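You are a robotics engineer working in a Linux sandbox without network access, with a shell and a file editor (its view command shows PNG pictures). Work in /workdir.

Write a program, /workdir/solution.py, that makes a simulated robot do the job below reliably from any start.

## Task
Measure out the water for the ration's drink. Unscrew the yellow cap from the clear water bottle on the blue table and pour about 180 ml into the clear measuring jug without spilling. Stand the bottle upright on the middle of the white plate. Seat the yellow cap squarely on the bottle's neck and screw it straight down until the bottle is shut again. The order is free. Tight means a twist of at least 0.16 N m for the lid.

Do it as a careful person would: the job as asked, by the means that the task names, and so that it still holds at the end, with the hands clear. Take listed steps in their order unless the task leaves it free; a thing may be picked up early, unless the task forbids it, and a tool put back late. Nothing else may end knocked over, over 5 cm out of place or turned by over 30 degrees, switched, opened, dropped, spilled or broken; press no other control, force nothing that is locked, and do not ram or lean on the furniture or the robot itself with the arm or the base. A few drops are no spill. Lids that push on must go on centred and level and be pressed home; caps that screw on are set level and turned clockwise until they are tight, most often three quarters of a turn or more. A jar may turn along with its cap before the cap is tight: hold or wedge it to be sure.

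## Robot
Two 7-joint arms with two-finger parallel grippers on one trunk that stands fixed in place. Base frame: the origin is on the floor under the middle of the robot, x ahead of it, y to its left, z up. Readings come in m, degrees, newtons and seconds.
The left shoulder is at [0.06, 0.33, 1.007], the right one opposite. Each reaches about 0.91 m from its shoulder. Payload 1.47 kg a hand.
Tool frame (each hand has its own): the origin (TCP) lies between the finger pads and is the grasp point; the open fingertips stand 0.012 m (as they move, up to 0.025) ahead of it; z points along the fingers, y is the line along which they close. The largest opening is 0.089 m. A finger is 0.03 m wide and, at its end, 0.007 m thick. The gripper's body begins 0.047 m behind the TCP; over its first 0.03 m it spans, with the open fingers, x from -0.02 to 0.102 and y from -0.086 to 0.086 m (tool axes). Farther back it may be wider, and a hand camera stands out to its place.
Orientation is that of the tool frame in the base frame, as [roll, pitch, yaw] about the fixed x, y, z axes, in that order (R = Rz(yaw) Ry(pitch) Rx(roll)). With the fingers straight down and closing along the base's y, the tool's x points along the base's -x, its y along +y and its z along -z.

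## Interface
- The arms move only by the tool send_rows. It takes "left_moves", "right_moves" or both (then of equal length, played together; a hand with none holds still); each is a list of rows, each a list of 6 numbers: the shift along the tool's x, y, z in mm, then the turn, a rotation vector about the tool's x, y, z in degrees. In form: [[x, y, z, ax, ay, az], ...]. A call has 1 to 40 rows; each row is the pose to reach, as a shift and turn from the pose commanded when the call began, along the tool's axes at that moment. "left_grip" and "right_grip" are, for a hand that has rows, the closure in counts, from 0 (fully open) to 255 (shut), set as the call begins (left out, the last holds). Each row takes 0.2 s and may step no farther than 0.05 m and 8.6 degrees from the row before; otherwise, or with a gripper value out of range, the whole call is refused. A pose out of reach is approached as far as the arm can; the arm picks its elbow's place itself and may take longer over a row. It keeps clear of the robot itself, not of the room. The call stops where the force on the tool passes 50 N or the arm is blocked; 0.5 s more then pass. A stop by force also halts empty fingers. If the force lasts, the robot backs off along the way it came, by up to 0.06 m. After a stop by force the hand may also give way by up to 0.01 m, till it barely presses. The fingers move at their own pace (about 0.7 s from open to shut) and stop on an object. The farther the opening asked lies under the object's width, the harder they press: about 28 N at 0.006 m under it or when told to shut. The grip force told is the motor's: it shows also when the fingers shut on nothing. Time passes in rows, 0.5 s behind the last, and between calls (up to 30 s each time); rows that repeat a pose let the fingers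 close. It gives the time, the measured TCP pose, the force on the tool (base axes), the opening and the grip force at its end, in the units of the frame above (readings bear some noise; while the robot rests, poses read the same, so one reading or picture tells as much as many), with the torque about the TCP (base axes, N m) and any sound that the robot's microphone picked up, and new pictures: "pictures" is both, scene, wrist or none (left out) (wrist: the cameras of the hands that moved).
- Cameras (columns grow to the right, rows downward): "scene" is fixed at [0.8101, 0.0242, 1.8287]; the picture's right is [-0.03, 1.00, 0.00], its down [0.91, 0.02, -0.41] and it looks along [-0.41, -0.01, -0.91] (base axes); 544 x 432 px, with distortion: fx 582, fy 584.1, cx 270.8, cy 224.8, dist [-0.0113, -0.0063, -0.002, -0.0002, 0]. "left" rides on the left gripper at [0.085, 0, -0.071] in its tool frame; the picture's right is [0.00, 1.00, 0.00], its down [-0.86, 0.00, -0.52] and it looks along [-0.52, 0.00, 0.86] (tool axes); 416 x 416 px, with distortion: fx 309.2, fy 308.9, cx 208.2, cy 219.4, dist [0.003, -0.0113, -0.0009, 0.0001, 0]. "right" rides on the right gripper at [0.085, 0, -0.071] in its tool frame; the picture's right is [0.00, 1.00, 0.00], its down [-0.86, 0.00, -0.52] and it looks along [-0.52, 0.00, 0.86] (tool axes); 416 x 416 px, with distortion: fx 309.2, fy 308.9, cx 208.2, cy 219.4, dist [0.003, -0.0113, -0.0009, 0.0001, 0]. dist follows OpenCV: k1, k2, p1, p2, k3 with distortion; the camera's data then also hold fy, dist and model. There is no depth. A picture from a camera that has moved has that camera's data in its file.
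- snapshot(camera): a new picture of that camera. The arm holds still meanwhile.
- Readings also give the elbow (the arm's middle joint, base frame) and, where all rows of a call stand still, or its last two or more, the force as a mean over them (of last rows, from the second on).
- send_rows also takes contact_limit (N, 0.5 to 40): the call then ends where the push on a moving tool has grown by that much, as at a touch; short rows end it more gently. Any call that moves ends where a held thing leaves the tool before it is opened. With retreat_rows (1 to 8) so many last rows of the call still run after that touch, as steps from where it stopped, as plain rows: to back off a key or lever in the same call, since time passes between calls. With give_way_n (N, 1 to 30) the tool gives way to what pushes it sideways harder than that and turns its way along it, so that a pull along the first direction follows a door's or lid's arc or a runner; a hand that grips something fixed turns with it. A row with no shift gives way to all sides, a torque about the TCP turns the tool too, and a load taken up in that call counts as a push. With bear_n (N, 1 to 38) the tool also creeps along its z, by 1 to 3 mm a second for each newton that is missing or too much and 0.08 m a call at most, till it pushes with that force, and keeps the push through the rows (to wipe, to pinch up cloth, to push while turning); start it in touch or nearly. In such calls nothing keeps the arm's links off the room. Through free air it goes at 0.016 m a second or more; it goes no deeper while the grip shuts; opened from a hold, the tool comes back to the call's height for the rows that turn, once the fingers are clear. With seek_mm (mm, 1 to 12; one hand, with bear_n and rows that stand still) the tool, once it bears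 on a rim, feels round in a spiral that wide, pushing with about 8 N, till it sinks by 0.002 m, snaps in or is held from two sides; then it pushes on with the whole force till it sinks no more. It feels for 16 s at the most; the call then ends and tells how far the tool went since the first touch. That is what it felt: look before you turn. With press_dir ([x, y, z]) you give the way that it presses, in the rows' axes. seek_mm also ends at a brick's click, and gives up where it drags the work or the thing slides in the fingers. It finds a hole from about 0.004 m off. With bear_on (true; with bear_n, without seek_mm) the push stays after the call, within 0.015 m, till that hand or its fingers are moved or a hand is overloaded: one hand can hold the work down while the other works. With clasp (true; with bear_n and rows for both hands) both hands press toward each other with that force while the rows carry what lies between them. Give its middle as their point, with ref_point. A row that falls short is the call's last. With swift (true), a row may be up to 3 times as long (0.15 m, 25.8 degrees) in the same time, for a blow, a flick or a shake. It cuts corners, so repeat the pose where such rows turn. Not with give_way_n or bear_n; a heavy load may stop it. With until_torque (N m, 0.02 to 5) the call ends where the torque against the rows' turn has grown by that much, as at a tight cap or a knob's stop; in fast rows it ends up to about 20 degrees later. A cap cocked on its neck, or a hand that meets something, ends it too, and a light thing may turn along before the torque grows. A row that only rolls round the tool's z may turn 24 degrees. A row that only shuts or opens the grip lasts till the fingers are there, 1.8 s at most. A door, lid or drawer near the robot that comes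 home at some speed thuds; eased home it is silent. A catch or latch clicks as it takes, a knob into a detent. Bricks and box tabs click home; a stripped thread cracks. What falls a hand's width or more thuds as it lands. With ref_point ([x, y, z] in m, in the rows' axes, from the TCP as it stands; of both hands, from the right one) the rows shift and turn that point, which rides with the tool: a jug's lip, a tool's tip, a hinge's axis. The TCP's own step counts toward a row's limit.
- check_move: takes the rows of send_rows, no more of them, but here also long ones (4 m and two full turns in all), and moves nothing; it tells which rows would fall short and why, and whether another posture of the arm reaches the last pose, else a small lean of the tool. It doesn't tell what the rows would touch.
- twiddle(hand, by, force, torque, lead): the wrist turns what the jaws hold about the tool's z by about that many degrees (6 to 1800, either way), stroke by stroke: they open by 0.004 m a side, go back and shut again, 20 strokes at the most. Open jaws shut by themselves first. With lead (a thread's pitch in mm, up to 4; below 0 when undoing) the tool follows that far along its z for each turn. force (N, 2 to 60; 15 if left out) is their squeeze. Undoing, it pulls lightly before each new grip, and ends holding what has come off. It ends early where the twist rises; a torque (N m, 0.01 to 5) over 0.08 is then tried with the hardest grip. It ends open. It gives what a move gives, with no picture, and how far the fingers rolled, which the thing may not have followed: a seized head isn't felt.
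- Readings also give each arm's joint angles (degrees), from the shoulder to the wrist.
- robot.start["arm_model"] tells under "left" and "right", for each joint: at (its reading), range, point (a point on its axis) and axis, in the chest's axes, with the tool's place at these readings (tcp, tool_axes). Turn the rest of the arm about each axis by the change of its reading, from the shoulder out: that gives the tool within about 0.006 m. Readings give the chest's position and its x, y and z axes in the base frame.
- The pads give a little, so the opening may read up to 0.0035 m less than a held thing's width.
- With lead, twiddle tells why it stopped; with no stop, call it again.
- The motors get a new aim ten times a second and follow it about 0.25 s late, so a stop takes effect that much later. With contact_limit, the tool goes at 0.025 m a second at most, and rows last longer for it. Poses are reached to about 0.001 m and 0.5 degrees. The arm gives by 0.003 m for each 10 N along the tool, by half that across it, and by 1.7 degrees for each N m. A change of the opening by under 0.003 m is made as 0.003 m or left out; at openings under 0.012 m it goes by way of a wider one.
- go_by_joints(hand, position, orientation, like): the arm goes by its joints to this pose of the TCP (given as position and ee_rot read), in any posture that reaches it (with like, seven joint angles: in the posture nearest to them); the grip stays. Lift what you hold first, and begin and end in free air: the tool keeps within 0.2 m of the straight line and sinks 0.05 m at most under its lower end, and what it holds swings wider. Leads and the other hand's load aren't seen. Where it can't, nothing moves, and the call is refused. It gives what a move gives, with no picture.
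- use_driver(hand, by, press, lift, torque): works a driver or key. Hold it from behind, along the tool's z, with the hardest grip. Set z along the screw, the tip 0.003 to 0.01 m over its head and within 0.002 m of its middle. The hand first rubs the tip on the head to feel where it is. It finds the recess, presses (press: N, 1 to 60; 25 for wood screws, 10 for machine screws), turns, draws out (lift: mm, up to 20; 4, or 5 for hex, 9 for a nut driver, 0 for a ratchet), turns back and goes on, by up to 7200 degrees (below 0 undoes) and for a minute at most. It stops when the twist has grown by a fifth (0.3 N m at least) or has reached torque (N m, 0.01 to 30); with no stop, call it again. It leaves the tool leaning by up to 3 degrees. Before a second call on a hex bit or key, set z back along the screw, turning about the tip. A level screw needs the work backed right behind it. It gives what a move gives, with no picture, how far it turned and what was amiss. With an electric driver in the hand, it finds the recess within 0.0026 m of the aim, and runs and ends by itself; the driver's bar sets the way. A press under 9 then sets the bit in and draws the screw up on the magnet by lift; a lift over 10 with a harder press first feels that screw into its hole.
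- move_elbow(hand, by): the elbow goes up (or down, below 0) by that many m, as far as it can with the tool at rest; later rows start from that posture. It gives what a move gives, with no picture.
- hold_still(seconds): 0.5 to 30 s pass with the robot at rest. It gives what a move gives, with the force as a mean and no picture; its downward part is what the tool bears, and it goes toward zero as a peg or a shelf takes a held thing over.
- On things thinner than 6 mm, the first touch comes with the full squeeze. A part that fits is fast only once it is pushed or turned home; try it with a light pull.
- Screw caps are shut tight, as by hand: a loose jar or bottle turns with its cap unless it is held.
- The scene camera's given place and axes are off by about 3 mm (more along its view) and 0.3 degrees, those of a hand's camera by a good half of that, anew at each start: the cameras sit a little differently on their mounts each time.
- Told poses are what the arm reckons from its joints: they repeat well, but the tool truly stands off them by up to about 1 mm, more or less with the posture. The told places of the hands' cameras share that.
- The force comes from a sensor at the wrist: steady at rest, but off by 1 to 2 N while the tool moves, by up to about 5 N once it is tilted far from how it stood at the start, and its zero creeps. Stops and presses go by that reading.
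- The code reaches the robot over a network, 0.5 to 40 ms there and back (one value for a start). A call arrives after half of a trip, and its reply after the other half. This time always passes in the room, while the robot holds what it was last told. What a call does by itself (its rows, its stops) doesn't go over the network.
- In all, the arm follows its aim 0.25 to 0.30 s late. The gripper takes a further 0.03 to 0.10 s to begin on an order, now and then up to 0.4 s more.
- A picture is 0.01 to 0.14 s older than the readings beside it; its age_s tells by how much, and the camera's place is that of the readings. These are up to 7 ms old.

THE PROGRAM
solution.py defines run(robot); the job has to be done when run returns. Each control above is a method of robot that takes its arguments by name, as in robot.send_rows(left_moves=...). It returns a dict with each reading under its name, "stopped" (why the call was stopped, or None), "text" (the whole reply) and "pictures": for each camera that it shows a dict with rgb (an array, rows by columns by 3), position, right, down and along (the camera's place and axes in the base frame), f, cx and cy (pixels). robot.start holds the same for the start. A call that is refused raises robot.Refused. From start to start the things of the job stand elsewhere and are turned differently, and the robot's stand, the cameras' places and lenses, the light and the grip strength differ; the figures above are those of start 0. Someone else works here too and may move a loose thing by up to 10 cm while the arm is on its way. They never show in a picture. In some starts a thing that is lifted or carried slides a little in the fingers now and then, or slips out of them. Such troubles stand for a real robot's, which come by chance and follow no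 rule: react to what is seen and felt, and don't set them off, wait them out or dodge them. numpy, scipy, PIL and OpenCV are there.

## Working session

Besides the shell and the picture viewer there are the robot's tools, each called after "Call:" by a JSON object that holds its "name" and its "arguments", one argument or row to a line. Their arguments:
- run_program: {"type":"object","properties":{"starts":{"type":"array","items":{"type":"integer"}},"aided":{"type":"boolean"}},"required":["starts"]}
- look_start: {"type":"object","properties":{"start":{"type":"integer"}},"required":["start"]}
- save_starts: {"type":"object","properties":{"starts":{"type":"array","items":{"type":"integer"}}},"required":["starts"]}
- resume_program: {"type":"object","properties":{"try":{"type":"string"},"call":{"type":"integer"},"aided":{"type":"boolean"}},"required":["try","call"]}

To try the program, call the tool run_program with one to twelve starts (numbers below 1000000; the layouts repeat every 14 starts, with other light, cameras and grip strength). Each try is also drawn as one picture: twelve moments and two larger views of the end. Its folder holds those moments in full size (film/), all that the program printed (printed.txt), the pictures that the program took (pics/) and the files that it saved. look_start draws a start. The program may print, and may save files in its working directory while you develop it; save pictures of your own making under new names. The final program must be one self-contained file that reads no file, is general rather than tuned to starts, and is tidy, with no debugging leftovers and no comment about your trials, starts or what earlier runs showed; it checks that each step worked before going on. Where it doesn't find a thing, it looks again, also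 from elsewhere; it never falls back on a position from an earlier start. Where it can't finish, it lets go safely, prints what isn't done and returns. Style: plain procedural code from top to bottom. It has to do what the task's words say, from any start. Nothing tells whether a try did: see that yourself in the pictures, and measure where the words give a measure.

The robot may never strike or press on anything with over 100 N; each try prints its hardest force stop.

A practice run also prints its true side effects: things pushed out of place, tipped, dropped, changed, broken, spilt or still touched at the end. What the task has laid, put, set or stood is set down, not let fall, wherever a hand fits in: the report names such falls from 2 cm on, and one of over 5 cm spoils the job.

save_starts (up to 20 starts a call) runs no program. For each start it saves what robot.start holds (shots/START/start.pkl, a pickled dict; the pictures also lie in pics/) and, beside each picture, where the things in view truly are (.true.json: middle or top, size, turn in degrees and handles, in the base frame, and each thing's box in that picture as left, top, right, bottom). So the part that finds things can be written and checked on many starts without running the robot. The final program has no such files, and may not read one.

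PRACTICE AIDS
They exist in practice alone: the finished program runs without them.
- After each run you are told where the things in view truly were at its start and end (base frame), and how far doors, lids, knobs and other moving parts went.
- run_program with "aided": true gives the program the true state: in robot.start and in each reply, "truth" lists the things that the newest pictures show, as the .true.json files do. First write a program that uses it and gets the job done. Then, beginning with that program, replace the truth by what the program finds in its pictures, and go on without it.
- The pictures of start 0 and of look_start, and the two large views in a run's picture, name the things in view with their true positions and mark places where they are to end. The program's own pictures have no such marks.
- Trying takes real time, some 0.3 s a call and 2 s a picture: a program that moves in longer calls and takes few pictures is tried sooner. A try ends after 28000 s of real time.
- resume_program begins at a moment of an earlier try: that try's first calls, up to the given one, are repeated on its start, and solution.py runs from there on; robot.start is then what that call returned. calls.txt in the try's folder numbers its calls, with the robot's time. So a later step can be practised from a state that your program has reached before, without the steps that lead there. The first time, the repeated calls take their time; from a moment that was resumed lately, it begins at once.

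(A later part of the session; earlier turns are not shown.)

```bash
cd /workdir && cat dev/build.sh && wc -l src/*.py && cat src/a_head.py src/b_arm.py
```

```text
cd /workdir; cat src/*.py "$@" > solution.py; python3 -m py_compile solution.py
   48 src/a_head.py
  258 src/b_arm.py
  129 src/c_sight.py
  158 src/d_track.py
  221 src/e_steps.py
   19 src/z_run.py
  833 total
"""Measure 180 ml of water from a capped bottle into a jug, cap the bottle and stand it on the plate.

One hand holds the bottle from the side; the other works the cap from above and lends its camera.
Lengths are in m, angles in degrees, forces in N and volumes in ml.
"""
import itertools
import warnings

import cv2
import numpy as np
from scipy.optimize import least_squares
from scipy.spatial.transform import Rotation

# The job
WANTED_ML = 180.0
TIGHT_TORQUE = 0.16

# The things; heights count from each thing's foot
BOTTLE_RADIUS, MOUTH_HEIGHT, GRASP_HEIGHT = 0.032, 0.213, 0.088
CAP_RADIUS, CAP_LENGTH, CAP_TOP, THREAD_PITCH_MM = 0.0157, 0.0132, 0.2165, 3.0
YELLOW_LENGTH, YELLOW_MIDDLE, RING_LENGTH, RING_MIDDLE = 0.0202, 0.2064, 0.0045, 0.1985
JUG_RADIUS, JUG_FOOT_RADIUS, JUG_HEIGHT, JUG_SPOUT = 0.0585, 0.049, 0.144, 0.0135
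PLATE_RADIUS, PLATE_HEIGHT, PLATE_FLOOR = 0.099, 0.019, 0.009
CLUTTER_HEIGHT, MAP_CELL = 0.11, 0.01

# The robot
HOLDER, CAPPER = "right", "left"
CAMERA_PLACE = np.array([0.085, 0.0, -0.071])
FULL_OPENING, SHUT_TIPS_AHEAD = 0.089, 0.025
POLE = (-0.1, 0.0, 0.04, 1.65)
HAND_BALLS = np.array([[0, 0, -0.247, 0.05], [0, 0, -0.19, 0.048], [0, 0, -0.13, 0.048], [0, 0, -0.085, 0.042],
                       [0, 0.058, -0.055, 0.03], [0, -0.058, -0.055, 0.03], [0.08, 0, -0.072, 0.028],
                       [0, 0.045, -0.005, 0.02], [0, -0.045, -0.005, 0.02]])
BOTTLE_BALLS = np.array([[-0.06, 0, 0, 0.036], [-0.02, 0, 0, 0.033], [0.025, 0, 0, 0.033], [0.07, 0, 0, 0.026],
                         [0.112, 0, 0, 0.017]])
SIDE_POSTURES = [[turn, 50, swivel, 135, 120, 55, -150] for turn, swivel in
                 ((-110, 70), (-60, 50), (-30, 20), (0, 10), (20, -20), (50, -30), (80, -50))]
TOP_POSTURES = [[turn, 10, 0, 85, 0, 85, roll] for turn in (-30, 30) for roll in (-110, 0, 110)]

X, Y, Z = np.eye(3)
WAYS = np.array([[np.cos(angle), np.sin(angle)] for angle in np.radians(np.arange(0, 360, 7.5))]).T
STILL = [0.0] * 6
job = {}


class Unfinished(Exception):
    """A step of the job could not be done."""


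# ---------------------------------------------------------------- geometry and the arms' model

def turned(axis, degrees):
    return Rotation.from_rotvec(np.radians(degrees) * np.asarray(axis, float)).as_matrix()


def heading(degrees):
    return np.array([np.cos(np.radians(degrees)), np.sin(np.radians(degrees)), 0.0])


def level_tool(yaw):
    """Tool axes with level fingers and the camera on top."""
    return np.column_stack([Z, np.cross(heading(yaw), Z), heading(yaw)])


def hanging_tool(yaw):
    """Tool axes with the fingers straight down."""
    return turned(Z, yaw) @ np.diag([-1.0, 1.0, -1.0])


def at_height(place, z):
    return np.array([place[0], place[1], z])


def apart(a, b):
    return float(np.hypot(a[0] - b[0], a[1] - b[1]))


def other_hand(hand):
    return CAPPER if hand == HOLDER else HOLDER


def read_arm(start, hand):
    """The arm's joint axes and tool in the base frame."""
    model, chest, origin = start["arm_model"][hand], np.array(start["chest axes"]).T, start["chest position"]
    axes = np.array(model["axis"]) @ chest.T
    return {"at": np.array(model["at"]), "range": np.array(model["range"]),
            "axes": axes / np.linalg.norm(axes, axis=1, keepdims=True),
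            "points": np.array(model["point"]) @ chest.T + origin, "tcp": chest @ model["tcp"] + origin,
            "tool": Rotation.from_matrix(chest @ np.array(model["tool_axes"]).T).as_matrix()}


def chain(hand, postures):
    """For each posture: the TCP, the tool's axes, and each joint's point and axis."""
    arm, postures = job["arms"][hand], np.atleast_2d(postures)
    rotation, shift = np.tile(np.eye(3), (len(postures), 1, 1)), np.zeros((len(postures), 3))
    points, axes = [], []
    for point, axis, angles in zip(arm["points"], arm["axes"], np.radians(postures - arm["at"]).T):
        points.append(rotation @ point + shift)
        axes.append(rotation @ axis)
        rotation = rotation @ Rotation.from_rotvec(angles[:, None] * axis).as_matrix()
        shift = points[-1] - rotation @ point
    return rotation @ arm["tcp"] + shift, rotation @ arm["tool"], np.stack(points, 1), np.stack(axes, 1)


def solve(hand, places, tools, postures, rounds=8):
    """The postures nearest to the given ones that reach the poses, and which of them do."""
    low, high = job["arms"][hand]["range"].T
    for _ in range(rounds):
        tcp, tool, points, axes = chain(hand, postures)
        twist = Rotation.from_matrix(tools @ tool.transpose(0, 2, 1)).as_rotvec()
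        error = np.hstack([places - tcp, 0.3 * twist])
        jacobian = np.concatenate([np.cross(axes, tcp[:, None] - points), 0.3 * axes], 2)
        normal = jacobian.transpose(0, 2, 1) @ jacobian + 1e-4 * np.eye(6)
        step = np.degrees(jacobian @ np.linalg.solve(normal, error[..., None]))[..., 0]
        step *= 20 / np.maximum(20, np.abs(step).max(1, keepdims=True))
        postures = np.clip(postures + step, low + 2, high - 2)
    return postures, np.linalg.norm(error, axis=1) < 0.001


def balls(hand, postures):
    """Centres and radii of balls that wrap the arm (9), the hand and the bottle that it may carry."""
    tcp, tool, points, _ = chain(hand, postures)
    riding = np.vstack([HAND_BALLS, BOTTLE_BALLS]) if job["carrying"] and hand == HOLDER else HAND_BALLS
    upper = [points[:, 1] + share * (points[:, 3] - points[:, 1]) for share in (0.25, 0.5, 0.75, 1.0)]
    fore = [points[:, 3] + share * (points[:, 5] - points[:, 3]) for share in (0.2, 0.4, 0.6, 0.8, 1.0)]
    centres = np.concatenate([np.stack(upper + fore, 1), tcp[:, None] + riding[:, :3] @ tool.transpose(0, 2, 1)], 1)
    return centres, np.concatenate([[0.075] * 4, [0.07, 0.07, 0.065, 0.065, 0.06], riding[:, 3]])


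def post_gaps(centres, radii, posts):
    """How far each ball stays from the nearest of some upright cylinders (x, y, radius, top)."""
    posts = np.reshape(posts, (-1, 4))
    beside = np.linalg.norm(centres[..., None, :2] - posts[:, :2], axis=-1) - posts[:, 2]
    above = centres[..., None, 2] - posts[:, 3]
    gaps = np.hypot(np.maximum(beside, 0), np.maximum(above, 0)) + np.minimum(np.maximum(beside, above), 0)
    return gaps.min(-1, initial=1.0) - radii


def ball_gaps(centres, radii, other_centres, other_radii):
    return (np.linalg.norm(centres[:, :, None] - other_centres[:, None], axis=-1) - other_radii).min(-1) - radii


def gaps(hand, postures, ignore=()):
    """For each posture and ball, the distance to the robot itself, the table and the known things."""
    centres, radii = balls(hand, postures)
    other = other_hand(hand)
    own_column, other_column = ((*job["arms"][name]["points"][1][:2], 0.07, job["arms"][name]["points"][1][2] + 0.06)
                                for name in (hand, other))
    posts = [POLE, other_column] + [post for name, posts in job["posts"].items() if name not in ignore for post in posts]
    result = post_gaps(centres, radii, posts)
    result[:, :18] = np.minimum(result[:, :18], centres[:, :18, 2] - radii[:18] - job["table"])
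    result[:, 7:] = np.minimum(result[:, 7:], post_gaps(centres[:, 7:], radii[7:], own_column))
    result[:, 9:] = np.minimum(result[:, 9:], ball_gaps(centres[:, 9:], radii[9:], centres[:, :5], radii[:5]))
    if "other arm" not in ignore:
        result = np.minimum(result, ball_gaps(centres, radii, *balls(other, joints(other))))
    return result


def clutter_distance(places):
    cells = job["cells"]
    index = np.clip(np.round((places[..., :2] - cells[0, 0]) / MAP_CELL).astype(int), 0, len(cells) - 1)
    return job["clutter distance"][index[..., 0], index[..., 1]]


def strain(hand, postures, ignore):
    """How awkward each posture is (near joint limits, stretched, close to things), and its least gap."""
    low, high = job["arms"][hand]["range"].T
    cost = (np.maximum(0, 22 - np.minimum(postures - low, high - postures)) ** 2).sum(1) / 100
    cost += np.maximum(0, 60 - postures[:, 3]) ** 2 / 200
    if hand == HOLDER:  # with the upper arm upright, the elbow's path cannot be foreseen
        cost += np.maximum(0, 20 - postures[:, 1]).clip(max=25) ** 2 / 150
    room = gaps(hand, postures, ignore)
    cost += (np.maximum(0, 0.045 - room) ** 2).sum(1) / 0.015 ** 2
    centres, radii = balls(hand, postures)
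    among_clutter = centres[..., 2] - radii < job["table"] + CLUTTER_HEIGHT
    cost += (among_clutter * np.clip(radii + 0.01 - clutter_distance(centres), 0, 0.03)).sum(1) / 0.02
    return cost, room.min(1)


def ranked_routes(hand, routes, dislikes, seeds=None, ignore=()):
    """The routes (lists of poses) that the arm can follow, the easiest first: (cost, index, first posture).

    With seeds, a route starts in a posture of their kind; without, it starts from the arm's present posture.
    """
    least = 0.003 if seeds else min(0.003, gaps(hand, joints(hand)[None], ignore).min() - 0.004)
    routes = [route[:1] + between(route, 0.04, 10) if seeds else between([pose(hand)] + route, 0.04, 10)
              for route in routes]
    starts = np.array(seeds or [joints(hand)], float)
    index, postures = np.repeat(np.arange(len(routes)), len(starts)), np.tile(starts, (len(routes), 1))
    first, worst, total = postures, np.zeros(len(index)), np.array(dislikes, float)[index]
    for stage in range(max(map(len, routes), default=0)):
        places, tools = (np.array([routes[k][min(stage, len(routes[k]) - 1)][part] for k in index]) for part in (0, 1))
        before, (postures, good) = postures, solve(hand, places, tools, postures, 30 if seeds and not stage else 5)
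        if seeds and not stage:
            first = postures
            if seeds is SIDE_POSTURES:
                good &= (first[:, 1] > 12) & (first[:, 4] > 10) & (first[:, 5] > 5) & (first[:, 6] < -95)
            else:
                good &= (np.abs(first[:, 4]) < 75) & (first[:, 5] > 20) & (np.abs(first[:, 2]) < 75)
        else:
            good &= np.abs(postures - before).max(1) < 40
        cost, room = strain(hand, postures, ignore)
        worst, total = np.maximum(worst, cost), total + 0.05 * cost * [stage < len(routes[k]) for k in index]
        index, postures, first, worst, total = (part[good & (room > least)] for part in
                                                (index, postures, first, worst, total))
        if not len(index):
            break
    return [(worst[k] + total[k], index[k], first[k]) for k in np.argsort(worst + total)]


def swing_path(hand, goal):
    """Postures that lead to the goal through free air, higher than anything on the table, or None."""
    start, random = joints(hand), np.random.default_rng(0)
    least = min(0.02, gaps(hand, np.array([start, goal])).min() - 0.001)
    low, high = job["arms"][hand]["range"].T
    for attempt in range(100):
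        via = np.clip((start + goal) / 2 + min(attempt, 35) * random.normal(size=7), low + 10, high - 10)
        legs = [np.linspace(a, b, 3 * int(np.abs(b - a).max() // 24) + 4)[1:] for a, b in ((start, via), (via, goal))]
        path = np.vstack(legs)
        centres, radii = balls(hand, path)
        if gaps(hand, path).min() > least and (centres[:, 4:, 2] - radii[4:]).min() > job["table"] + CAP_TOP + 0.015:
            return path[2::3]
    return None


def between(poses, step, turn):
    """The poses after the first, filled in so that none is more than a step and a turn from the last."""
    result = []
    for (place, tool), (next_place, next_tool) in zip(poses, poses[1:]):
        twist = Rotation.from_matrix(tool.T @ next_tool).as_rotvec(degrees=True)
        count = int(np.ceil(max(np.linalg.norm(next_place - place) / step, np.linalg.norm(twist) / turn, 1)))
        result += [(place + (next_place - place) * k / count, tool @ turned(twist, k / count))
                   for k in range(1, count + 1)]
    return result


# ---------------------------------------------------------------- moving

def call(control, **arguments):
    reply = getattr(job["robot"], control)(**arguments)
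    job["reading"] = {**job["reading"], **reply}
    return reply


def joints(hand):
    return np.array(job["reading"][hand + "_joint angles"])


def pose(hand):
    reading = job["reading"]
    tool = Rotation.from_euler("xyz", reading[hand + "_ee_rot"], degrees=True).as_matrix()
    return np.array(reading[hand + "_position"]), tool


def send(hand, poses, **options):
    """Send poses in the base frame as rows."""
    place, tool = pose(hand)
    rows = [[*(1000 * tool.T @ (p - place)), *Rotation.from_matrix(tool.T @ t).as_rotvec(degrees=True)]
            for p, t in poses]
    return call("send_rows", **{hand + "_moves": np.array(rows).tolist()}, **options)


def move(hand, route, step=0.02, turn=5):
    """Go along straight lines through some poses."""
    poses = between([pose(hand)] + route, step, turn)
    for first in range(0, len(poses), 40):
        if send(hand, poses[first:first + 40])["stopped"]:
            raise Unfinished(f"the {hand} hand was stopped: {job['reading']['stopped']}")


def lower(hand, z, force):
    """Sink slowly toward a height; true if the tool was stopped by a touch on the way."""
    place, tool = pose(hand)
    poses = between([(place, tool), (at_height(place, z), tool)], 0.0015, 5)
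    return any(send(hand, poses[first:first + 40], contact_limit=force)["stopped"]
               for first in range(0, len(poses), 40))


def swing_to_route(hand, routes, dislikes, seeds, ignore=()):
    """Go by the joints to the start of the best of some routes, and return that route."""
    ranked = ranked_routes(hand, routes, dislikes, seeds, ignore)
    ranked.sort(key=lambda entry: entry[0] + np.abs(entry[2] - joints(hand)).sum() / 1000)
    for _, index, goal in ranked[:25]:
        path = swing_path(hand, goal)
        if path is None:
            continue
        for posture, place, tool in zip(path, *chain(hand, path)[:2]):
            with warnings.catch_warnings():
                warnings.simplefilter("ignore")
                angles = Rotation.from_matrix(tool).as_euler("xyz", degrees=True)
            if call("go_by_joints", hand=hand, position=place.tolist(), orientation=angles.tolist(),
                    like=posture.tolist())["stopped"]:
                raise Unfinished(f"the {hand} arm was stopped: {job['reading']['stopped']}")
        return routes[index]
    raise Unfinished(f"the {hand} hand has no free way to its next place")


def set_opening(hand, width):
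    """Drive the fingers to a width (0 grips) and return the opening reached."""
    counts = int(np.clip(255 * (1 - width / FULL_OPENING), 0, 255))
    return call("send_rows", **{hand + "_moves": [STILL] * 3, hand + "_grip": counts})[hand + "_opening"]


def borne_ml(hand, seconds=0.5):
    """The downward force on a resting hand, as a volume of water; only its changes during one rest mean much."""
    return -call("hold_still", seconds=seconds)[hand + "_mean force"][2] / 0.00981
```

```bash
cd /workdir && cat src/c_sight.py src/d_track.py
```

```text
# ---------------------------------------------------------------- seeing

def project(camera, points):
    """Pixels of points in the base frame; those behind the camera land outside the picture."""
    offset = np.asarray(points, float) - camera["position"]
    depth = np.maximum(offset @ camera["along"], 1e-6)
    x, y = (np.clip(offset @ camera[axis] / depth, -1.2, 1.2) for axis in ("right", "down"))
    (k1, k2, p1, p2, k3), r2 = camera["dist"], x * x + y * y
    gain = 1 + r2 * (k1 + r2 * (k2 + r2 * k3))
    return np.stack([camera["cx"] + camera["f"] * (x * gain + 2 * p1 * x * y + p2 * (r2 + 2 * x * x)),
                     camera["cy"] + camera["fy"] * (y * gain + 2 * p2 * x * y + p1 * (r2 + 2 * y * y))], -1)


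def ray(camera, pixel):
    lens = np.array([[camera["f"], 0, camera["cx"]], [0, camera["fy"], camera["cy"]], [0, 0, 1]])
    x, y = cv2.undistortPoints(np.reshape(pixel, (1, 1, 2)).astype(float), lens, np.array(camera["dist"]))[0, 0]
    way = x * camera["right"] + y * camera["down"] + camera["along"]
    return way / np.linalg.norm(way)


def grid(middle, reach, cell):
    steps = cell * np.arange(-round(reach / cell), round(reach / cell) + 1)
    return np.stack(np.meshgrid(middle[0] + steps, middle[1] + steps, indexing="ij"), -1)


def level_view(camera, cells, z):
    """The logarithm of the colours that the camera sees at cells of a level plane, and which cells it sees."""
    pixels = project(camera, np.dstack([cells, np.full(cells.shape[:2], z)])).astype(np.float32)
    seen = ((pixels > 1) & (pixels < np.array(camera["rgb"].shape[1::-1]) - 2)).all(-1)
    smooth = cv2.GaussianBlur(camera["rgb"].astype(np.float32), (0, 0), 0.7)
    return np.log(cv2.remap(smooth, pixels, None, cv2.INTER_LINEAR, borderMode=cv2.BORDER_REPLICATE) + 20), seen


def slopes(values):
    return cv2.Sobel(values, -1, 0, 1) + 1j * cv2.Sobel(values, -1, 1, 0)


def edge_field(camera, cells, z):
    """Edges of either sign on a level plane, as complex numbers: twice their direction, and a strength up to 1."""
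    colours, seen = level_view(camera, cells, z)
    squares = slopes(colours) ** 2
    real, imaginary, energy = (cv2.GaussianBlur(part(squares).sum(-1), (0, 0), 1.2) for part in (np.real, np.imag, np.abs))
    noise = np.percentile(energy[seen], 30) if seen.any() else 1.0
    return seen * (real + 1j * imaginary) / (energy + 2 * noise + 1e-9)


def outline_fit(field, outline, cell, power):
    """For each cell, how well a field follows a power of the inward normals of an outline round it: 1 at best."""
    half = int(np.abs(outline).max() / cell) + 2
    inward = 1j * (np.roll(outline, -1) - np.roll(outline, 1))
    kernel = np.zeros((2 * half + 1, 2 * half + 1), complex)
    spots = np.round([outline.real / cell, outline.imag / cell]).astype(int) + half
    np.add.at(kernel, tuple(spots), (inward / np.abs(inward)) ** power / len(outline))
    return sum(cv2.filter2D(part(field).astype(np.float32), -1, part(kernel).astype(np.float32),
                            borderType=cv2.BORDER_CONSTANT) for part in (np.real, np.imag))


def circle(radius, bulge=0.0):
    """A closed outline with a spout that points along -x."""
    angles = np.arange(0, 360, 2.0)
    return (radius + bulge * np.exp(-((angles - 180) / 19) ** 2)) * np.exp(1j * np.radians(angles))


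def peak(scores, cells):
    best = np.unravel_index(scores.argmax(), scores.shape)
    return float(scores[best]), at_height(cells[best], job["table"])


def spot_jug(camera, middle, reach):
    """The best match for the jug round a place: its score, its foot and the direction of its handle."""
    for cell, turns in ((0.003, range(0, 360, 30)), (0.0015, range(0, 360, 10))):
        cells = grid(middle, reach + 0.08, cell)
        rim, foot = (edge_field(camera, cells, job["table"] + height) for height in (JUG_HEIGHT, 0.004))
        foot = outline_fit(foot, circle(JUG_FOOT_RADIUS), cell, 2)
        rims = ((turn, circle(JUG_RADIUS, JUG_SPOUT) * np.exp(1j * np.radians(turn))) for turn in turns)
        score, middle, handle = max(((*peak(0.75 * outline_fit(rim, outline, cell, 2) + 0.25 * foot, cells), turn)
                                     for turn, outline in rims), key=lambda match: match[0])
        reach = 0.01
    return score, middle, handle


def spot_plate(camera, middle, reach):
    """The best match for the plate round a place, a disc that is paler than the table: its score and its foot."""
    cell = 0.002
    cells = grid(middle, reach + PLATE_RADIUS + 0.02, cell)
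    colours, seen = level_view(camera, cells, job["table"] + PLATE_HEIGHT)
    paler = slopes(cv2.GaussianBlur(colours[..., 0], (0, 0), 1.0))
    return peak(outline_fit(seen * paler / (np.abs(paler) + 0.15), circle(PLATE_RADIUS), cell, 1), cells)


def yellow_patches(camera):
    """For each yellow patch of a picture, how far it extends in each of the picture directions WAYS."""
    fine = cv2.resize(cv2.GaussianBlur(camera["rgb"].astype(np.float32), (0, 0), 0.6), None, fx=2, fy=2)
    red, green, blue = fine.transpose(2, 0, 1)
    mask = np.uint8((red + green - 2 * blue > 0.25 * (red + green + 60)) & (green - blue > 0.6 * (red - blue)))
    mask = cv2.morphologyEx(mask, cv2.MORPH_OPEN, np.ones((3, 3), np.uint8))
    count, labels = cv2.connectedComponents(cv2.dilate(mask, np.ones((7, 7), np.uint8)))
    patches = (np.argwhere(labels * mask == label)[:, ::-1] / 2 - 0.25 for label in range(1, count))
    return [(pixels @ WAYS).max(0) + 0.4 for pixels in patches if len(pixels) > 100]


def silhouette(camera, middle, length, axes):
    """How far a yellow cylinder, along the last of the axes, would extend in each of the WAYS."""
    rims = np.vstack([np.column_stack([radius * WAYS.T, np.full(WAYS.shape[1], height)]) for radius, height in
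                      ((CAP_RADIUS, -length / 2), (CAP_RADIUS, length / 2 - 0.002), (CAP_RADIUS - 0.002, length / 2))])
    return (project(camera, middle + rims @ axes.T) @ WAYS).max(0)


def sightings(camera, length, z=None, axes=np.eye(3)):
    """Yellow cylinders in a picture, placed by their size or on a known level: (middle, share of outline that fits)."""
    found = []
    for extents in yellow_patches(camera):
        way = ray(camera, 2 * WAYS @ extents / len(extents))
        width = (extents + np.roll(extents, len(extents) // 2)).max()
        distance = 2.2 * CAP_RADIUS * camera["f"] / width if z is None else (z - camera["position"][2]) / way[2]
        if not 0.05 < distance < 1.6:
            continue
        guess, free = camera["position"] + distance * way, np.eye(3)[:3 if z is None else 2]
        slack = 0.6 + width / 100

        def misfit(shift):
            missing = (silhouette(camera, guess + shift @ free, length, axes) - extents) / slack
            return np.where(missing > 0, np.arctan(2 * missing) / 2, missing)

        fit = least_squares(misfit, np.zeros(len(free)), loss="soft_l1", x_scale=0.001, max_nfev=40)
        found.append((guess + fit.x @ free, np.mean(np.abs(fit.fun) < 0.6)))
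    return found


def cap_estimates(camera):
    """Clear sightings of a shut cap, each as its middle and the weight (inverse covariance) that it deserves."""
    estimates = []
    for middle, share in sightings(camera, YELLOW_LENGTH):
        distance = np.linalg.norm(middle - camera["position"])
        along = np.outer(middle - camera["position"], middle - camera["position"]) / distance ** 2
        if share > 0.8:
            estimates.append((middle, (np.eye(3) - along) / (0.002 + 0.005 * distance) ** 2
                              + along / (distance * (0.025 + 0.06 * distance)) ** 2))
    return estimates


def fuse(estimates):
    """The place that fits several estimates best, its doubt along each axis, and how much they disagree."""
    spread = np.linalg.inv(sum(weight for _, weight in estimates))
    middle = spread @ sum(weight @ place for place, weight in estimates)
    return middle, np.sqrt(np.diag(spread)), sum((p - middle) @ weight @ (p - middle) for p, weight in estimates)


# ---------------------------------------------------------------- keeping track of the things

def picture(camera):
    return call("snapshot", camera=camera)["pictures"][camera]


def note_bottle(foot):
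    job["bottle"] = foot
    job["posts"]["bottle"] = [(*foot[:2], BOTTLE_RADIUS, foot[2] + 0.14), (*foot[:2], 0.018, foot[2] + CAP_TOP)]


def note_jug(foot, handle):
    job["jug"] = foot
    job["posts"]["jug"] = [(*(foot + reach * heading(handle))[:2], radius, foot[2] + JUG_HEIGHT)
                           for reach, radius in ((0, JUG_RADIUS + 0.003), (0.085, 0.018), (-0.055, 0.018))]


def map_table(cameras):
    """Find where the table is bare (a camera sees its blue there) and where other things lie on it."""
    cells = grid(job["bottle"], 0.7, MAP_CELL)
    distance = {name: np.linalg.norm(cells - job[name][:2], axis=-1) for name in ("bottle", "jug", "plate")}
    bare = distance["bottle"] < 0.05
    for camera in cameras:
        colours, seen = level_view(camera, cells, job["table"])
        tint = colours - colours.mean(-1, keepdims=True)
        sample = seen & (np.minimum.reduce(list(distance.values())) < 0.25) & (colours.mean(-1) > np.log(80))
        if sample.sum() > 500:
            blueness = tint[..., 2] - tint[..., 0]
            sample &= blueness > np.median(blueness[sample])
            bare |= (seen & (np.linalg.norm(tint - np.median(tint[sample], 0), axis=-1) < 0.07)
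                     & (np.abs(colours.mean(-1) - np.median(colours[sample].mean(-1))) < 0.35))
    regions = cv2.connectedComponents(cv2.medianBlur(np.uint8(bare), 3), connectivity=4)[1]
    bare = np.uint8(regions == regions[len(cells) // 2, len(cells) // 2])
    top = cv2.fillConvexPoly(np.zeros_like(bare), cv2.convexHull(cv2.findNonZero(bare)), 1)
    clutter = (cv2.erode(top, np.ones((5, 5))) > bare) & (distance["jug"] > 0.12) & (distance["plate"] > 0.12)
    clutter = cv2.morphologyEx(np.uint8(clutter), cv2.MORPH_OPEN, np.ones((3, 3)))
    job["cells"] = cells
    job["bare distance"], job["clutter distance"] = (MAP_CELL * cv2.distanceTransform(mask, cv2.DIST_L2, 5)
                                                     for mask in (bare, 1 - clutter))


def spot_everything(cameras):
    """Place the bottle, and by it the table's height, then the jug and the plate. False if one is missing."""
    middle_of_reach = job["arms"][HOLDER]["points"][1] * [1, 0, 1] + 0.5 * X
    estimates = [estimate for camera in cameras for estimate in cap_estimates(camera)]
    groups = [[other for other in estimates if fuse([estimate, other])[2] < 12] for estimate in estimates]
    caps = [fuse(group) for group in groups if len(group) > 1]
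    caps = [cap for cap in caps if cap[1][2] < 0.009 and np.linalg.norm(cap[0] - middle_of_reach) < 0.75]
    if not caps:
        return False
    middle, doubt, _ = min(caps, key=lambda cap: cap[1][2] + 0.001 * cap[2])
    job["table"], job["table doubt"] = middle[2] - YELLOW_MIDDLE, doubt[2]
    note_bottle(middle - YELLOW_MIDDLE * Z)
    plate_score, job["plate"] = max((spot_plate(camera, middle, 0.55) for camera in cameras), key=lambda m: m[0])
    jugs = [match for match in (spot_jug(camera, middle, 0.55) for camera in cameras)
            if apart(match[1], job["plate"]) > PLATE_RADIUS + 0.03]
    if plate_score < 0.7 or not any(match[0] > 0.65 for match in jugs):
        return False
    note_jug(*max(jugs, key=lambda match: match[0])[1:])
    map_table(cameras)
    return True


def survey():
    """Find the things in the first pictures; as long as one is missing, turn the hands and add more."""
    cameras = list(job["reading"]["pictures"].values())
    starts = {hand: pose(hand) for hand in (HOLDER, CAPPER)}
    for ahead, rise, turn in ((0.08, 0.05, 0), (0.08, 0.05, 35), (0.08, 0.05, -35), (0.18, 0, 0), (0, 0, 0)):
        if spot_everything(cameras):
            return
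        for hand, (place, tool) in starts.items():
            move(hand, [(place + ahead * X + rise * Z, turned(Z, turn * np.sign(place[1])) @ tool)])
        cameras += [picture(HOLDER), picture(CAPPER)]
    raise Unfinished("the bottle, the jug and the plate were not all found")


def hidden_share(eye, points, hand):
    """The share of some points that an arm hides from an eye."""
    (centres,), radii = balls(hand, joints(hand))
    lines = points - eye
    share = np.clip((centres - eye) @ lines.T / (lines ** 2).sum(1), 0, 1)
    return (np.linalg.norm(eye + share[..., None] * lines - centres[:, None], axis=-1) < radii[:, None]).any(0).mean()


def watch(target, radius, elsewhere=False):
    """Bring the capper's camera to a clear view of a round thing, high up and on its own side."""
    outline = target + radius * np.array([heading(angle) for angle in range(0, 360, 20)])
    routes, dislikes = [], []
    for yaw, slant, distance in itertools.product(range(-135, 46, 30), (15, 30, 45), (0.38, 0.5, 0.62, 0.75)):
        eye = target + distance * (np.cos(np.radians(slant)) * Z - np.sin(np.radians(slant)) * heading(yaw))
        tool = hanging_tool(yaw) @ turned(Y, 17 - slant)
        place = eye - tool @ CAMERA_PLACE
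        if place[2] > job["table"] + 0.42 and not (elsewhere and np.linalg.norm(place - pose(CAPPER)[0]) < 0.1):
            routes.append([(place, tool)])
            dislikes.append(6 * hidden_share(eye, outline, HOLDER) + 4 * distance + slant / 60 + 2 * (target - place)[1])
    swing_to_route(CAPPER, routes, dislikes, TOP_POSTURES)


def find_jug():
    """Bring the jug's place up to date, from other viewpoints if need be, and return how far it has moved."""
    for attempt in range(4):
        if attempt:
            watch(job["jug"] + JUG_HEIGHT * Z, JUG_RADIUS, elsewhere=True)
        score, foot, handle = spot_jug(picture(CAPPER), job["jug"], 0.05 + 0.04 * attempt)
        if score > 0.55:
            moved = apart(foot, job["jug"])
            note_jug(foot, handle)
            return moved
    raise Unfinished("the jug is no longer seen")


def find_plate():
    """Bring the plate's place up to date, from other viewpoints if need be, and return how far it has moved."""
    for attempt in range(4):
        if attempt:
            watch(job["plate"] + PLATE_HEIGHT * Z, PLATE_RADIUS, elsewhere=True)
        score, foot = spot_plate(picture(CAPPER), job["plate"], 0.12)
        if score > 0.5:
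            moved, job["plate"] = apart(foot, job["plate"]), foot
            return moved
    raise Unfinished("the plate is no longer seen")


def find_bottle(cameras):
    """Bring the place of the shut, standing bottle up to date, and return how far it has moved."""
    expected = (job["bottle"] + YELLOW_MIDDLE * Z, np.diag([0.06, 0.06, job["table doubt"]]) ** 2)
    estimates = [(expected[0], np.linalg.inv(expected[1]))]
    for attempt, camera in enumerate(cameras + ["scene", CAPPER, CAPPER]):
        if attempt > len(cameras):
            watch(expected[0], 0.1, elsewhere=True)
        estimates += [estimate for estimate in cap_estimates(picture(camera)) if fuse(estimates + [estimate])[2] < 20]
        middle, doubt, _ = fuse(estimates)
        if attempt >= len(cameras) - 1 and doubt.max() < 0.008:
            moved = apart(middle, job["bottle"])
            note_bottle(middle - YELLOW_MIDDLE * Z)
            return moved
    raise Unfinished("the bottle is no longer seen standing")
```

```bash
cd /workdir && cat src/e_steps.py src/z_run.py dev/pour_probe.py dev/log.py
```

```text
# ---------------------------------------------------------------- handling the bottle

def side_yaws(place):
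    """Headings for the holder's level fingers at a place, and how much each one is disliked."""
    outward = place - job["arms"][HOLDER]["points"][1]
    offsets = np.arange(-60, 61, 10.0)
    return np.degrees(np.arctan2(outward[1], outward[0])) + 30 + offsets, np.abs(offsets) / 40


def grasp_route(yaw):
    """From high behind the bottle, forward at the height of its slim shoulder, then down round its body."""
    return [(job["bottle"] + height * Z - back * heading(yaw), level_tool(yaw)) for back, height in
            ((0.15, 0.3), (0.15, 0.16), (0.07, 0.15), (0, 0.145), (0, GRASP_HEIGHT))]


def grip_bottle():
    if not 0.052 < set_opening(HOLDER, 0) < 2 * BOTTLE_RADIUS + 0.003:
        raise Unfinished("the fingers did not close on the bottle")
    job["carrying"] = True
    job["posts"].pop("bottle", None)


def release_bottle():
    set_opening(HOLDER, FULL_OPENING)
    job["carrying"] = False
    note_bottle(job["bottle"])


def take_bottle():
    """Grasp the shut bottle from the side, looking again at each stage of the approach."""
    set_opening(HOLDER, FULL_OPENING)
    for _ in range(4):
        yaws, dislikes = side_yaws(job["bottle"])
        route = swing_to_route(HOLDER, [grasp_route(yaw) for yaw in yaws], dislikes, SIDE_POSTURES, ("bottle",))
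        yaw = np.degrees(np.arctan2(route[0][1][1, 2], route[0][1][0, 2]))
        for stage in range(1, 5):
            if find_bottle([HOLDER, CAPPER] if stage < 3 else [HOLDER]) > 0.025 or (stage < 3 and find_jug() > 0.025):
                move(HOLDER, route[stage - 1::-1])
                break
            move(HOLDER, grasp_route(yaw)[stage:stage + 1], step=0.015)
        else:
            grip_bottle()
            return
    raise Unfinished("the bottle did not stay where it was seen")


def carry(routes, dislikes):
    """Carry the upright bottle to the start of the best of some routes, as low as is safe; return that route."""
    place, tool = pose(HOLDER)
    ways = []
    for height in (0.045, JUG_HEIGHT + 0.03):
        z = job["table"] + GRASP_HEIGHT + height
        ways += [[(at_height(place, z), tool), (at_height(route[0][0], z), route[0][1])] + route for route in routes]
    ranked = ranked_routes(HOLDER, ways, np.concatenate([dislikes, np.add(dislikes, 0.7)]))
    if not ranked:
        raise Unfinished("there is no free way to carry the bottle")
    way = ways[ranked[0][1]]
    move(HOLDER, way[:3], step=0.015, turn=4)
    return way[2:]


def set_down(z):
    """Lower the held bottle until it stands on a surface at about this height."""
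    if not lower(HOLDER, z + GRASP_HEIGHT - 0.015, 3):
        raise Unfinished("the bottle met nothing to stand on")
    job["bottle"] = at_height(pose(HOLDER)[0], z)


def work_spots():
    """Bare spots near the bottle's last stand where the capper can work from above, and the dislike of each."""
    spots = [at_height(cell, job["table"]) for cell in job["cells"][::4, ::4][job["bare distance"][::4, ::4] > 0.065]]
    spots = [spot for spot in spots if apart(spot, job["jug"]) > 0.16 and apart(spot, job["plate"]) > 0.15]
    spots = [job["bottle"]] * (apart(job["bottle"], job["jug"]) > 0.12) + spots
    dislikes = [4 * apart(spot, job["bottle"]) + 0.5 * (spot is not job["bottle"]) for spot in spots]
    routes = [[(spot + height * Z, hanging_tool(0)) for height in (0.31, CAP_TOP)] for spot in spots]
    best = {}
    for cost, index, _ in ranked_routes(CAPPER, routes, dislikes, TOP_POSTURES, ("bottle", "other arm")):
        best.setdefault(index, cost)
    if not best:
        raise Unfinished("there is no spot on the table that both hands reach")
    return [(spots[index], cost) for index, cost in best.items()][:8]


def stand_for_work():
    """Stand the held bottle on the table within the capper's reach."""
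    spots = work_spots()
    if spots[0][0] is job["bottle"] and np.linalg.norm(pose(HOLDER)[0] - job["bottle"] - GRASP_HEIGHT * Z) < 0.015:
        return
    routes, dislikes = [], []
    for spot, cost in spots:
        yaws, yaw_dislikes = side_yaws(spot)
        routes += [[(spot + (GRASP_HEIGHT + height) * Z, level_tool(yaw)) for height in (0.03, 0)] for yaw in yaws]
        dislikes += list(cost + yaw_dislikes)
    carry(routes, dislikes)
    set_down(job["table"])


def weigh_bottle():
    """The standing bottle's weight as a volume of water: the load that goes when it is let go just off the table."""
    place, tool = pose(HOLDER)
    move(HOLDER, [(place + 0.003 * Z, tool)])
    held = borne_ml(HOLDER)
    release_bottle()
    weight = held - borne_ml(HOLDER)
    move(HOLDER, [(job["bottle"] + GRASP_HEIGHT * Z, tool)])
    grip_bottle()
    return weight


# ---------------------------------------------------------------- the cap

def centre_over_neck(length, height):
    """Bring the capper over a yellow part of the neck; two looks from opposite sides cancel the camera's offset."""
    hover, level = (job["bottle"] + (CAP_TOP + above) * Z for above in (0.08, 0.009))
    routes = [[(hover, hanging_tool(yaw + share * turn)) for share in (0, 0.5, 1)] + [(level, hanging_tool(yaw + turn))]
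              for yaw in range(0, 360, 30) for turn in (-180, 180)]
    route = swing_to_route(CAPPER, routes, np.zeros(len(routes)), TOP_POSTURES, ("bottle",))
    seen = []
    for stages in (route[:1], route[1:3]):
        move(CAPPER, stages, turn=8)
        found = [(share, middle) for middle, share in sightings(picture(CAPPER), length, job["bottle"][2] + height)
                 if share > 0.4 and apart(middle, job["bottle"]) < 0.03]
        if not found:
            raise Unfinished("the bottle's neck is not seen from above")
        seen.append(max(found, key=lambda sighting: sighting[0])[1])
    job["bottle"] = at_height(np.mean(seen, 0), job["bottle"][2])
    return route[-1][1]


def feel_cap_top(tool):
    """The height of the cap's top, felt with the shut fingertips."""
    set_opening(CAPPER, 0)
    above = job["bottle"] + (CAP_TOP + SHUT_TIPS_AHEAD + 0.015) * Z
    move(CAPPER, [(at_height(above, pose(CAPPER)[0][2]), tool), (above, tool)])
    if not lower(CAPPER, above[2] - 0.03, 3):
        raise Unfinished("the cap was not felt")
    top = pose(CAPPER)[0][2] - SHUT_TIPS_AHEAD
    move(CAPPER, [(above, tool)])
    set_opening(CAPPER, 0.06)
    return top


def leave_neck():
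    place, tool = pose(CAPPER)
    move(CAPPER, [(place + 0.015 * Z, tool)], step=0.005)
    move(CAPPER, [(place + 0.09 * Z, tool)])


def unscrew():
    tool = centre_over_neck(YELLOW_LENGTH, YELLOW_MIDDLE)
    job["table"], job["table doubt"] = feel_cap_top(tool) - CAP_TOP, 0.002
    job["bottle"][2] = job["table"]
    move(CAPPER, [(job["bottle"] + (CAP_TOP + 0.009) * Z, tool)], step=0.01)
    if abs(set_opening(CAPPER, 0) - 2 * CAP_RADIUS) > 0.004:
        raise Unfinished("the fingers did not close on the cap")
    for _ in range(3):
        if "come off" in str(call("twiddle", hand=CAPPER, by=-900, force=30, lead=-THREAD_PITCH_MM)["stopped"]):
            leave_neck()
            return
    raise Unfinished("the cap did not come off")


def screw_on():
    tool = centre_over_neck(RING_LENGTH, RING_MIDDLE)
    shut = job["bottle"] + (CAP_TOP + 0.009) * Z
    move(CAPPER, [(at_height(shut, pose(CAPPER)[0][2]), tool), (shut + 0.025 * Z, tool)])
    if not lower(CAPPER, shut[2] - 0.004, 4):
        raise Unfinished("the cap did not meet the neck")
    call("send_rows", **{CAPPER + "_moves": [STILL] * 3}, bear_n=5)
    reading = call("twiddle", hand=CAPPER, by=720, force=30, lead=THREAD_PITCH_MM, torque=1.5 * TIGHT_TORQUE)
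    set_opening(CAPPER, 0.06)
    move(CAPPER, [(shut + 0.04 * Z, pose(CAPPER)[1])])
    top = feel_cap_top(pose(CAPPER)[1])
    leave_neck()
    if "torque" not in str(reading["stopped"]) or abs(top - job["table"] - CAP_TOP) > 0.001:
        raise Unfinished("the cap is not screwed tight")


# ---------------------------------------------------------------- pouring

def pouring_pose(yaw, tilt):
    """The holder's pose with the bottle tilted toward the jug, its mouth coming over the jug's middle."""
    height = np.interp(tilt, (0, 30, 70, 92, 115), (0.115, 0.1, 0.055, 0.055, 0.095))
    return job["jug"] + (JUG_HEIGHT + height) * Z - 0.14 * level_tool(yaw)[:, 1], level_tool(yaw) @ turned(Z, tilt)


def tilt_bottle(yaw, start, end):
    tilts = np.linspace(start, end, int(abs(end - start) // 4) + 2)[1:]
    move(HOLDER, [pouring_pose(yaw, tilt) for tilt in tilts], turn=6)


def bring_to_jug():
    """Carry the open bottle to the jug's side and return the heading of the fingers there."""
    watch(job["jug"] + JUG_HEIGHT * Z, JUG_RADIUS)
    find_jug()
    for _ in range(4):
        yaws, dislikes = side_yaws(job["jug"])
        route = carry([[pouring_pose(yaw, tilt) for tilt in (0, 30, 70, 92, 110)] for yaw in yaws], dislikes)
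        if find_jug() < 0.015:
            return np.degrees(np.arctan2(route[0][1][1, 2], route[0][1][0, 2]))
    raise Unfinished("the jug did not stay where it was seen")


# ---------------------------------------------------------------- the plate

def stand_on_plate():
    watch(job["plate"] + PLATE_HEIGHT * Z, PLATE_RADIUS)
    find_plate()
    for _ in range(4):
        yaws, dislikes = side_yaws(job["plate"])
        level = job["plate"] + (PLATE_FLOOR + GRASP_HEIGHT) * Z
        route = carry([[(level + height * Z - back * heading(yaw), level_tool(yaw)) for back, height in
                        ((0, 0.036), (0, 0), (0.08, 0), (0.12, 0.08))] for yaw in yaws], dislikes)
        if find_plate() < 0.008:
            break
    set_down(job["table"] + PLATE_FLOOR)
    release_bottle()
    move(HOLDER, route[2:], step=0.012)
    find_bottle([HOLDER])


def run(robot):
    job.update(robot=robot, reading=robot.start, carrying=False, posts={},
               arms={hand: read_arm(robot.start, hand) for hand in (HOLDER, CAPPER)})
    survey()
    watch(job["jug"] + JUG_HEIGHT * Z, JUG_RADIUS)
    find_jug()
    take_bottle()
    stand_for_work()
    unscrew()
    before = weigh_bottle()
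    yaw = bring_to_jug()
    pour(yaw, before)
    stand_for_work()
    after = weigh_bottle()
    print("weighed", before, after, "poured", before - after)
    screw_on()
    stand_on_plate()


def pour(yaw, weight):
    tilt, out = 0.0, 0.0
    goal = float(np.interp(weight, (250, 400, 520), (80, 66, 45)))
    tilt_bottle(yaw, 0, goal); tilt = goal; find_jug()
    first = None
    while tilt < 108:
        rest = [borne_ml(HOLDER) for _ in range(3)]
        while rest[-3] - rest[-1] > 3 and len(rest) < 10 and out + rest[0] - rest[-1] < 150: rest.append(borne_ml(HOLDER))
        out += 1.25 * max(rest[0] - rest[-1], 0)
        LOG("   tilt", tilt, np.round(rest, 1), round(out))
        if out > 170: break
        tilt_bottle(yaw, tilt, tilt + 3); tilt += 3
    picture(CAPPER)
    tilt_bottle(yaw, tilt, 0)


# ======== development logging (not part of the final program)
import pickle as _pk, time as _tm
np.set_printoptions(precision=4, suppress=True, linewidth=200)
_truth = {}; _last = {}; _scores = []; _log = open("log.txt", "w"); _calls = []
def LOG(*a):
    print(*a, file=_log, flush=True)
_call0 = call
def call(control, **k):
    r = _call0(control, **k)
    _calls.append((control, k, {a: b for a, b in r.items() if a not in ("pictures", "text")}))
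    for t in r.get("truth") or []:
        old = _truth.get(t["name"])
        if t["name"] in ("measuring jug", "side plate") and old and apart(old["centre"], t["centre"]) > 0.003:
            LOG("   !! TRUE MOVE", t["name"], old["centre"], t["centre"], "call", len(_calls)); print("MOVED", t["name"], len(_calls))
        _truth[t["name"]] = t
    if control == "snapshot" and r.get("truth"):
        names = [t["name"] for t in r["truth"]]
        for n, h in (("water bottle", HOLDER), ("lid", CAPPER)):
            if n in names:
                t = _truth[n]; p, R = pose(h); d = R.T @ (np.array(t["centre"]) - p)
                held = job["reading"][h + "_finger_force"] > 10 and np.linalg.norm(d) < 0.06
                state = np.array([*(d * 1000), t["tilt"] - np.degrees(np.arccos(np.clip(R[2, 0] if h == HOLDER else -R[2, 2], -1, 1)))]) if held else np.array([*np.array(t["centre"]) * 1000, t["tilt"]])
                if n not in _last or np.abs(state - _last[n]).max() > 2.5:
                    _last[n] = state; LOG("    ~ true", n, "inhand" if held else "at", np.round(state), "call", len(_calls))
    if r.get("stopped") or r.get("sound") or control == "twiddle":
        h = k.get("hand") or ("left" if "left_moves" in k else "right")
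        LOG("   call", len(_calls), control, h, "t", r["time_s"], "STOP", str(r.get("stopped")).replace("the force on the tool changed by as much as was asked; the commanded pose now lies on the row's line, as far along as the tool got", "touch"), r.get("sound") or "", r[h + "_position"], r[h + "_contact_force"], r[h + "_moment"], r[h + "_opening"], r.get("fingers rolled"))
    return r
def _tru(name):
    t = _truth.get({"bottle": "water bottle", "jug": "measuring jug", "plate": "side plate"}[name])
    if not t: return None
    p = at_height(t["centre"], t["foot_top_z"][0])
    return p - 0.0135 * heading(t["yaw"]) if name == "jug" else p
def _wrap(name, things=(), result=False):
    f = globals().get(name)
    if f is None: return
    def g(*a, **k):
        t0 = _tm.process_time(); n0 = len(_calls)
        out = f(*a, **k)
        if result:
            _scores.append(f"{out[0]:.2f}" if not isinstance(out, list) else "/".join(f"{o[1]:.2f}" for o in out if o[1] > 0.4 and apart(o[0], job.get("bottle", o[0])) < 0.15) or "-")
        elif things:
            LOG(name, n0, " ".join(f"{n} err {np.round((job[n] - _tru(n)) * 1000, 1) if _tru(n) is not None else job[n]}" for n in things if n in job), *_scores); _scores.clear()
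        else:
            LOG(name, f"{n0}-{len(_calls)} t", job["reading"].get("time_s"), round(out, 4) if isinstance(out, (float, np.floating)) else out if isinstance(out, (bool, str)) else "", *(["L", np.round(joints("left")).astype(int), "R", np.round(joints("right")).astype(int)] if name in ("take_bottle", "carry", "unscrew") else []))
        return out
    globals()[name] = g
_wrap("survey", ("bottle", "jug", "plate")); _wrap("find_jug", ("jug",)); _wrap("find_plate", ("plate",)); _wrap("find_bottle", ("bottle",))
_wrap("centre_over_neck", ("bottle",))
for _n in ("watch", "take_bottle", "carry", "set_down", "stand_for_work", "weigh_bottle", "feel_cap_top", "unscrew", "screw_on", "bring_to_jug", "pour", "stand_on_plate", "seat_cap", "pick_up_cap"): _wrap(_n)
for _n in ("spot_jug", "spot_plate", "sightings"): _wrap(_n, result=True)
_run0 = run
def run(robot):
    for t in robot.start.get("truth") or []: _truth[t["name"]] = t
    try: _run0(robot)
    except Exception as e:
        import traceback; LOG(traceback.format_exc()); print("FAILED", repr(e), "call", len(_calls))
        for c in ("scene", "left", "right"): picture(c)
    finally:
        _pk.dump(_calls, open("calls.pkl", "wb")); print("calls", len(_calls), "time", job["reading"].get("time_s"))
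```

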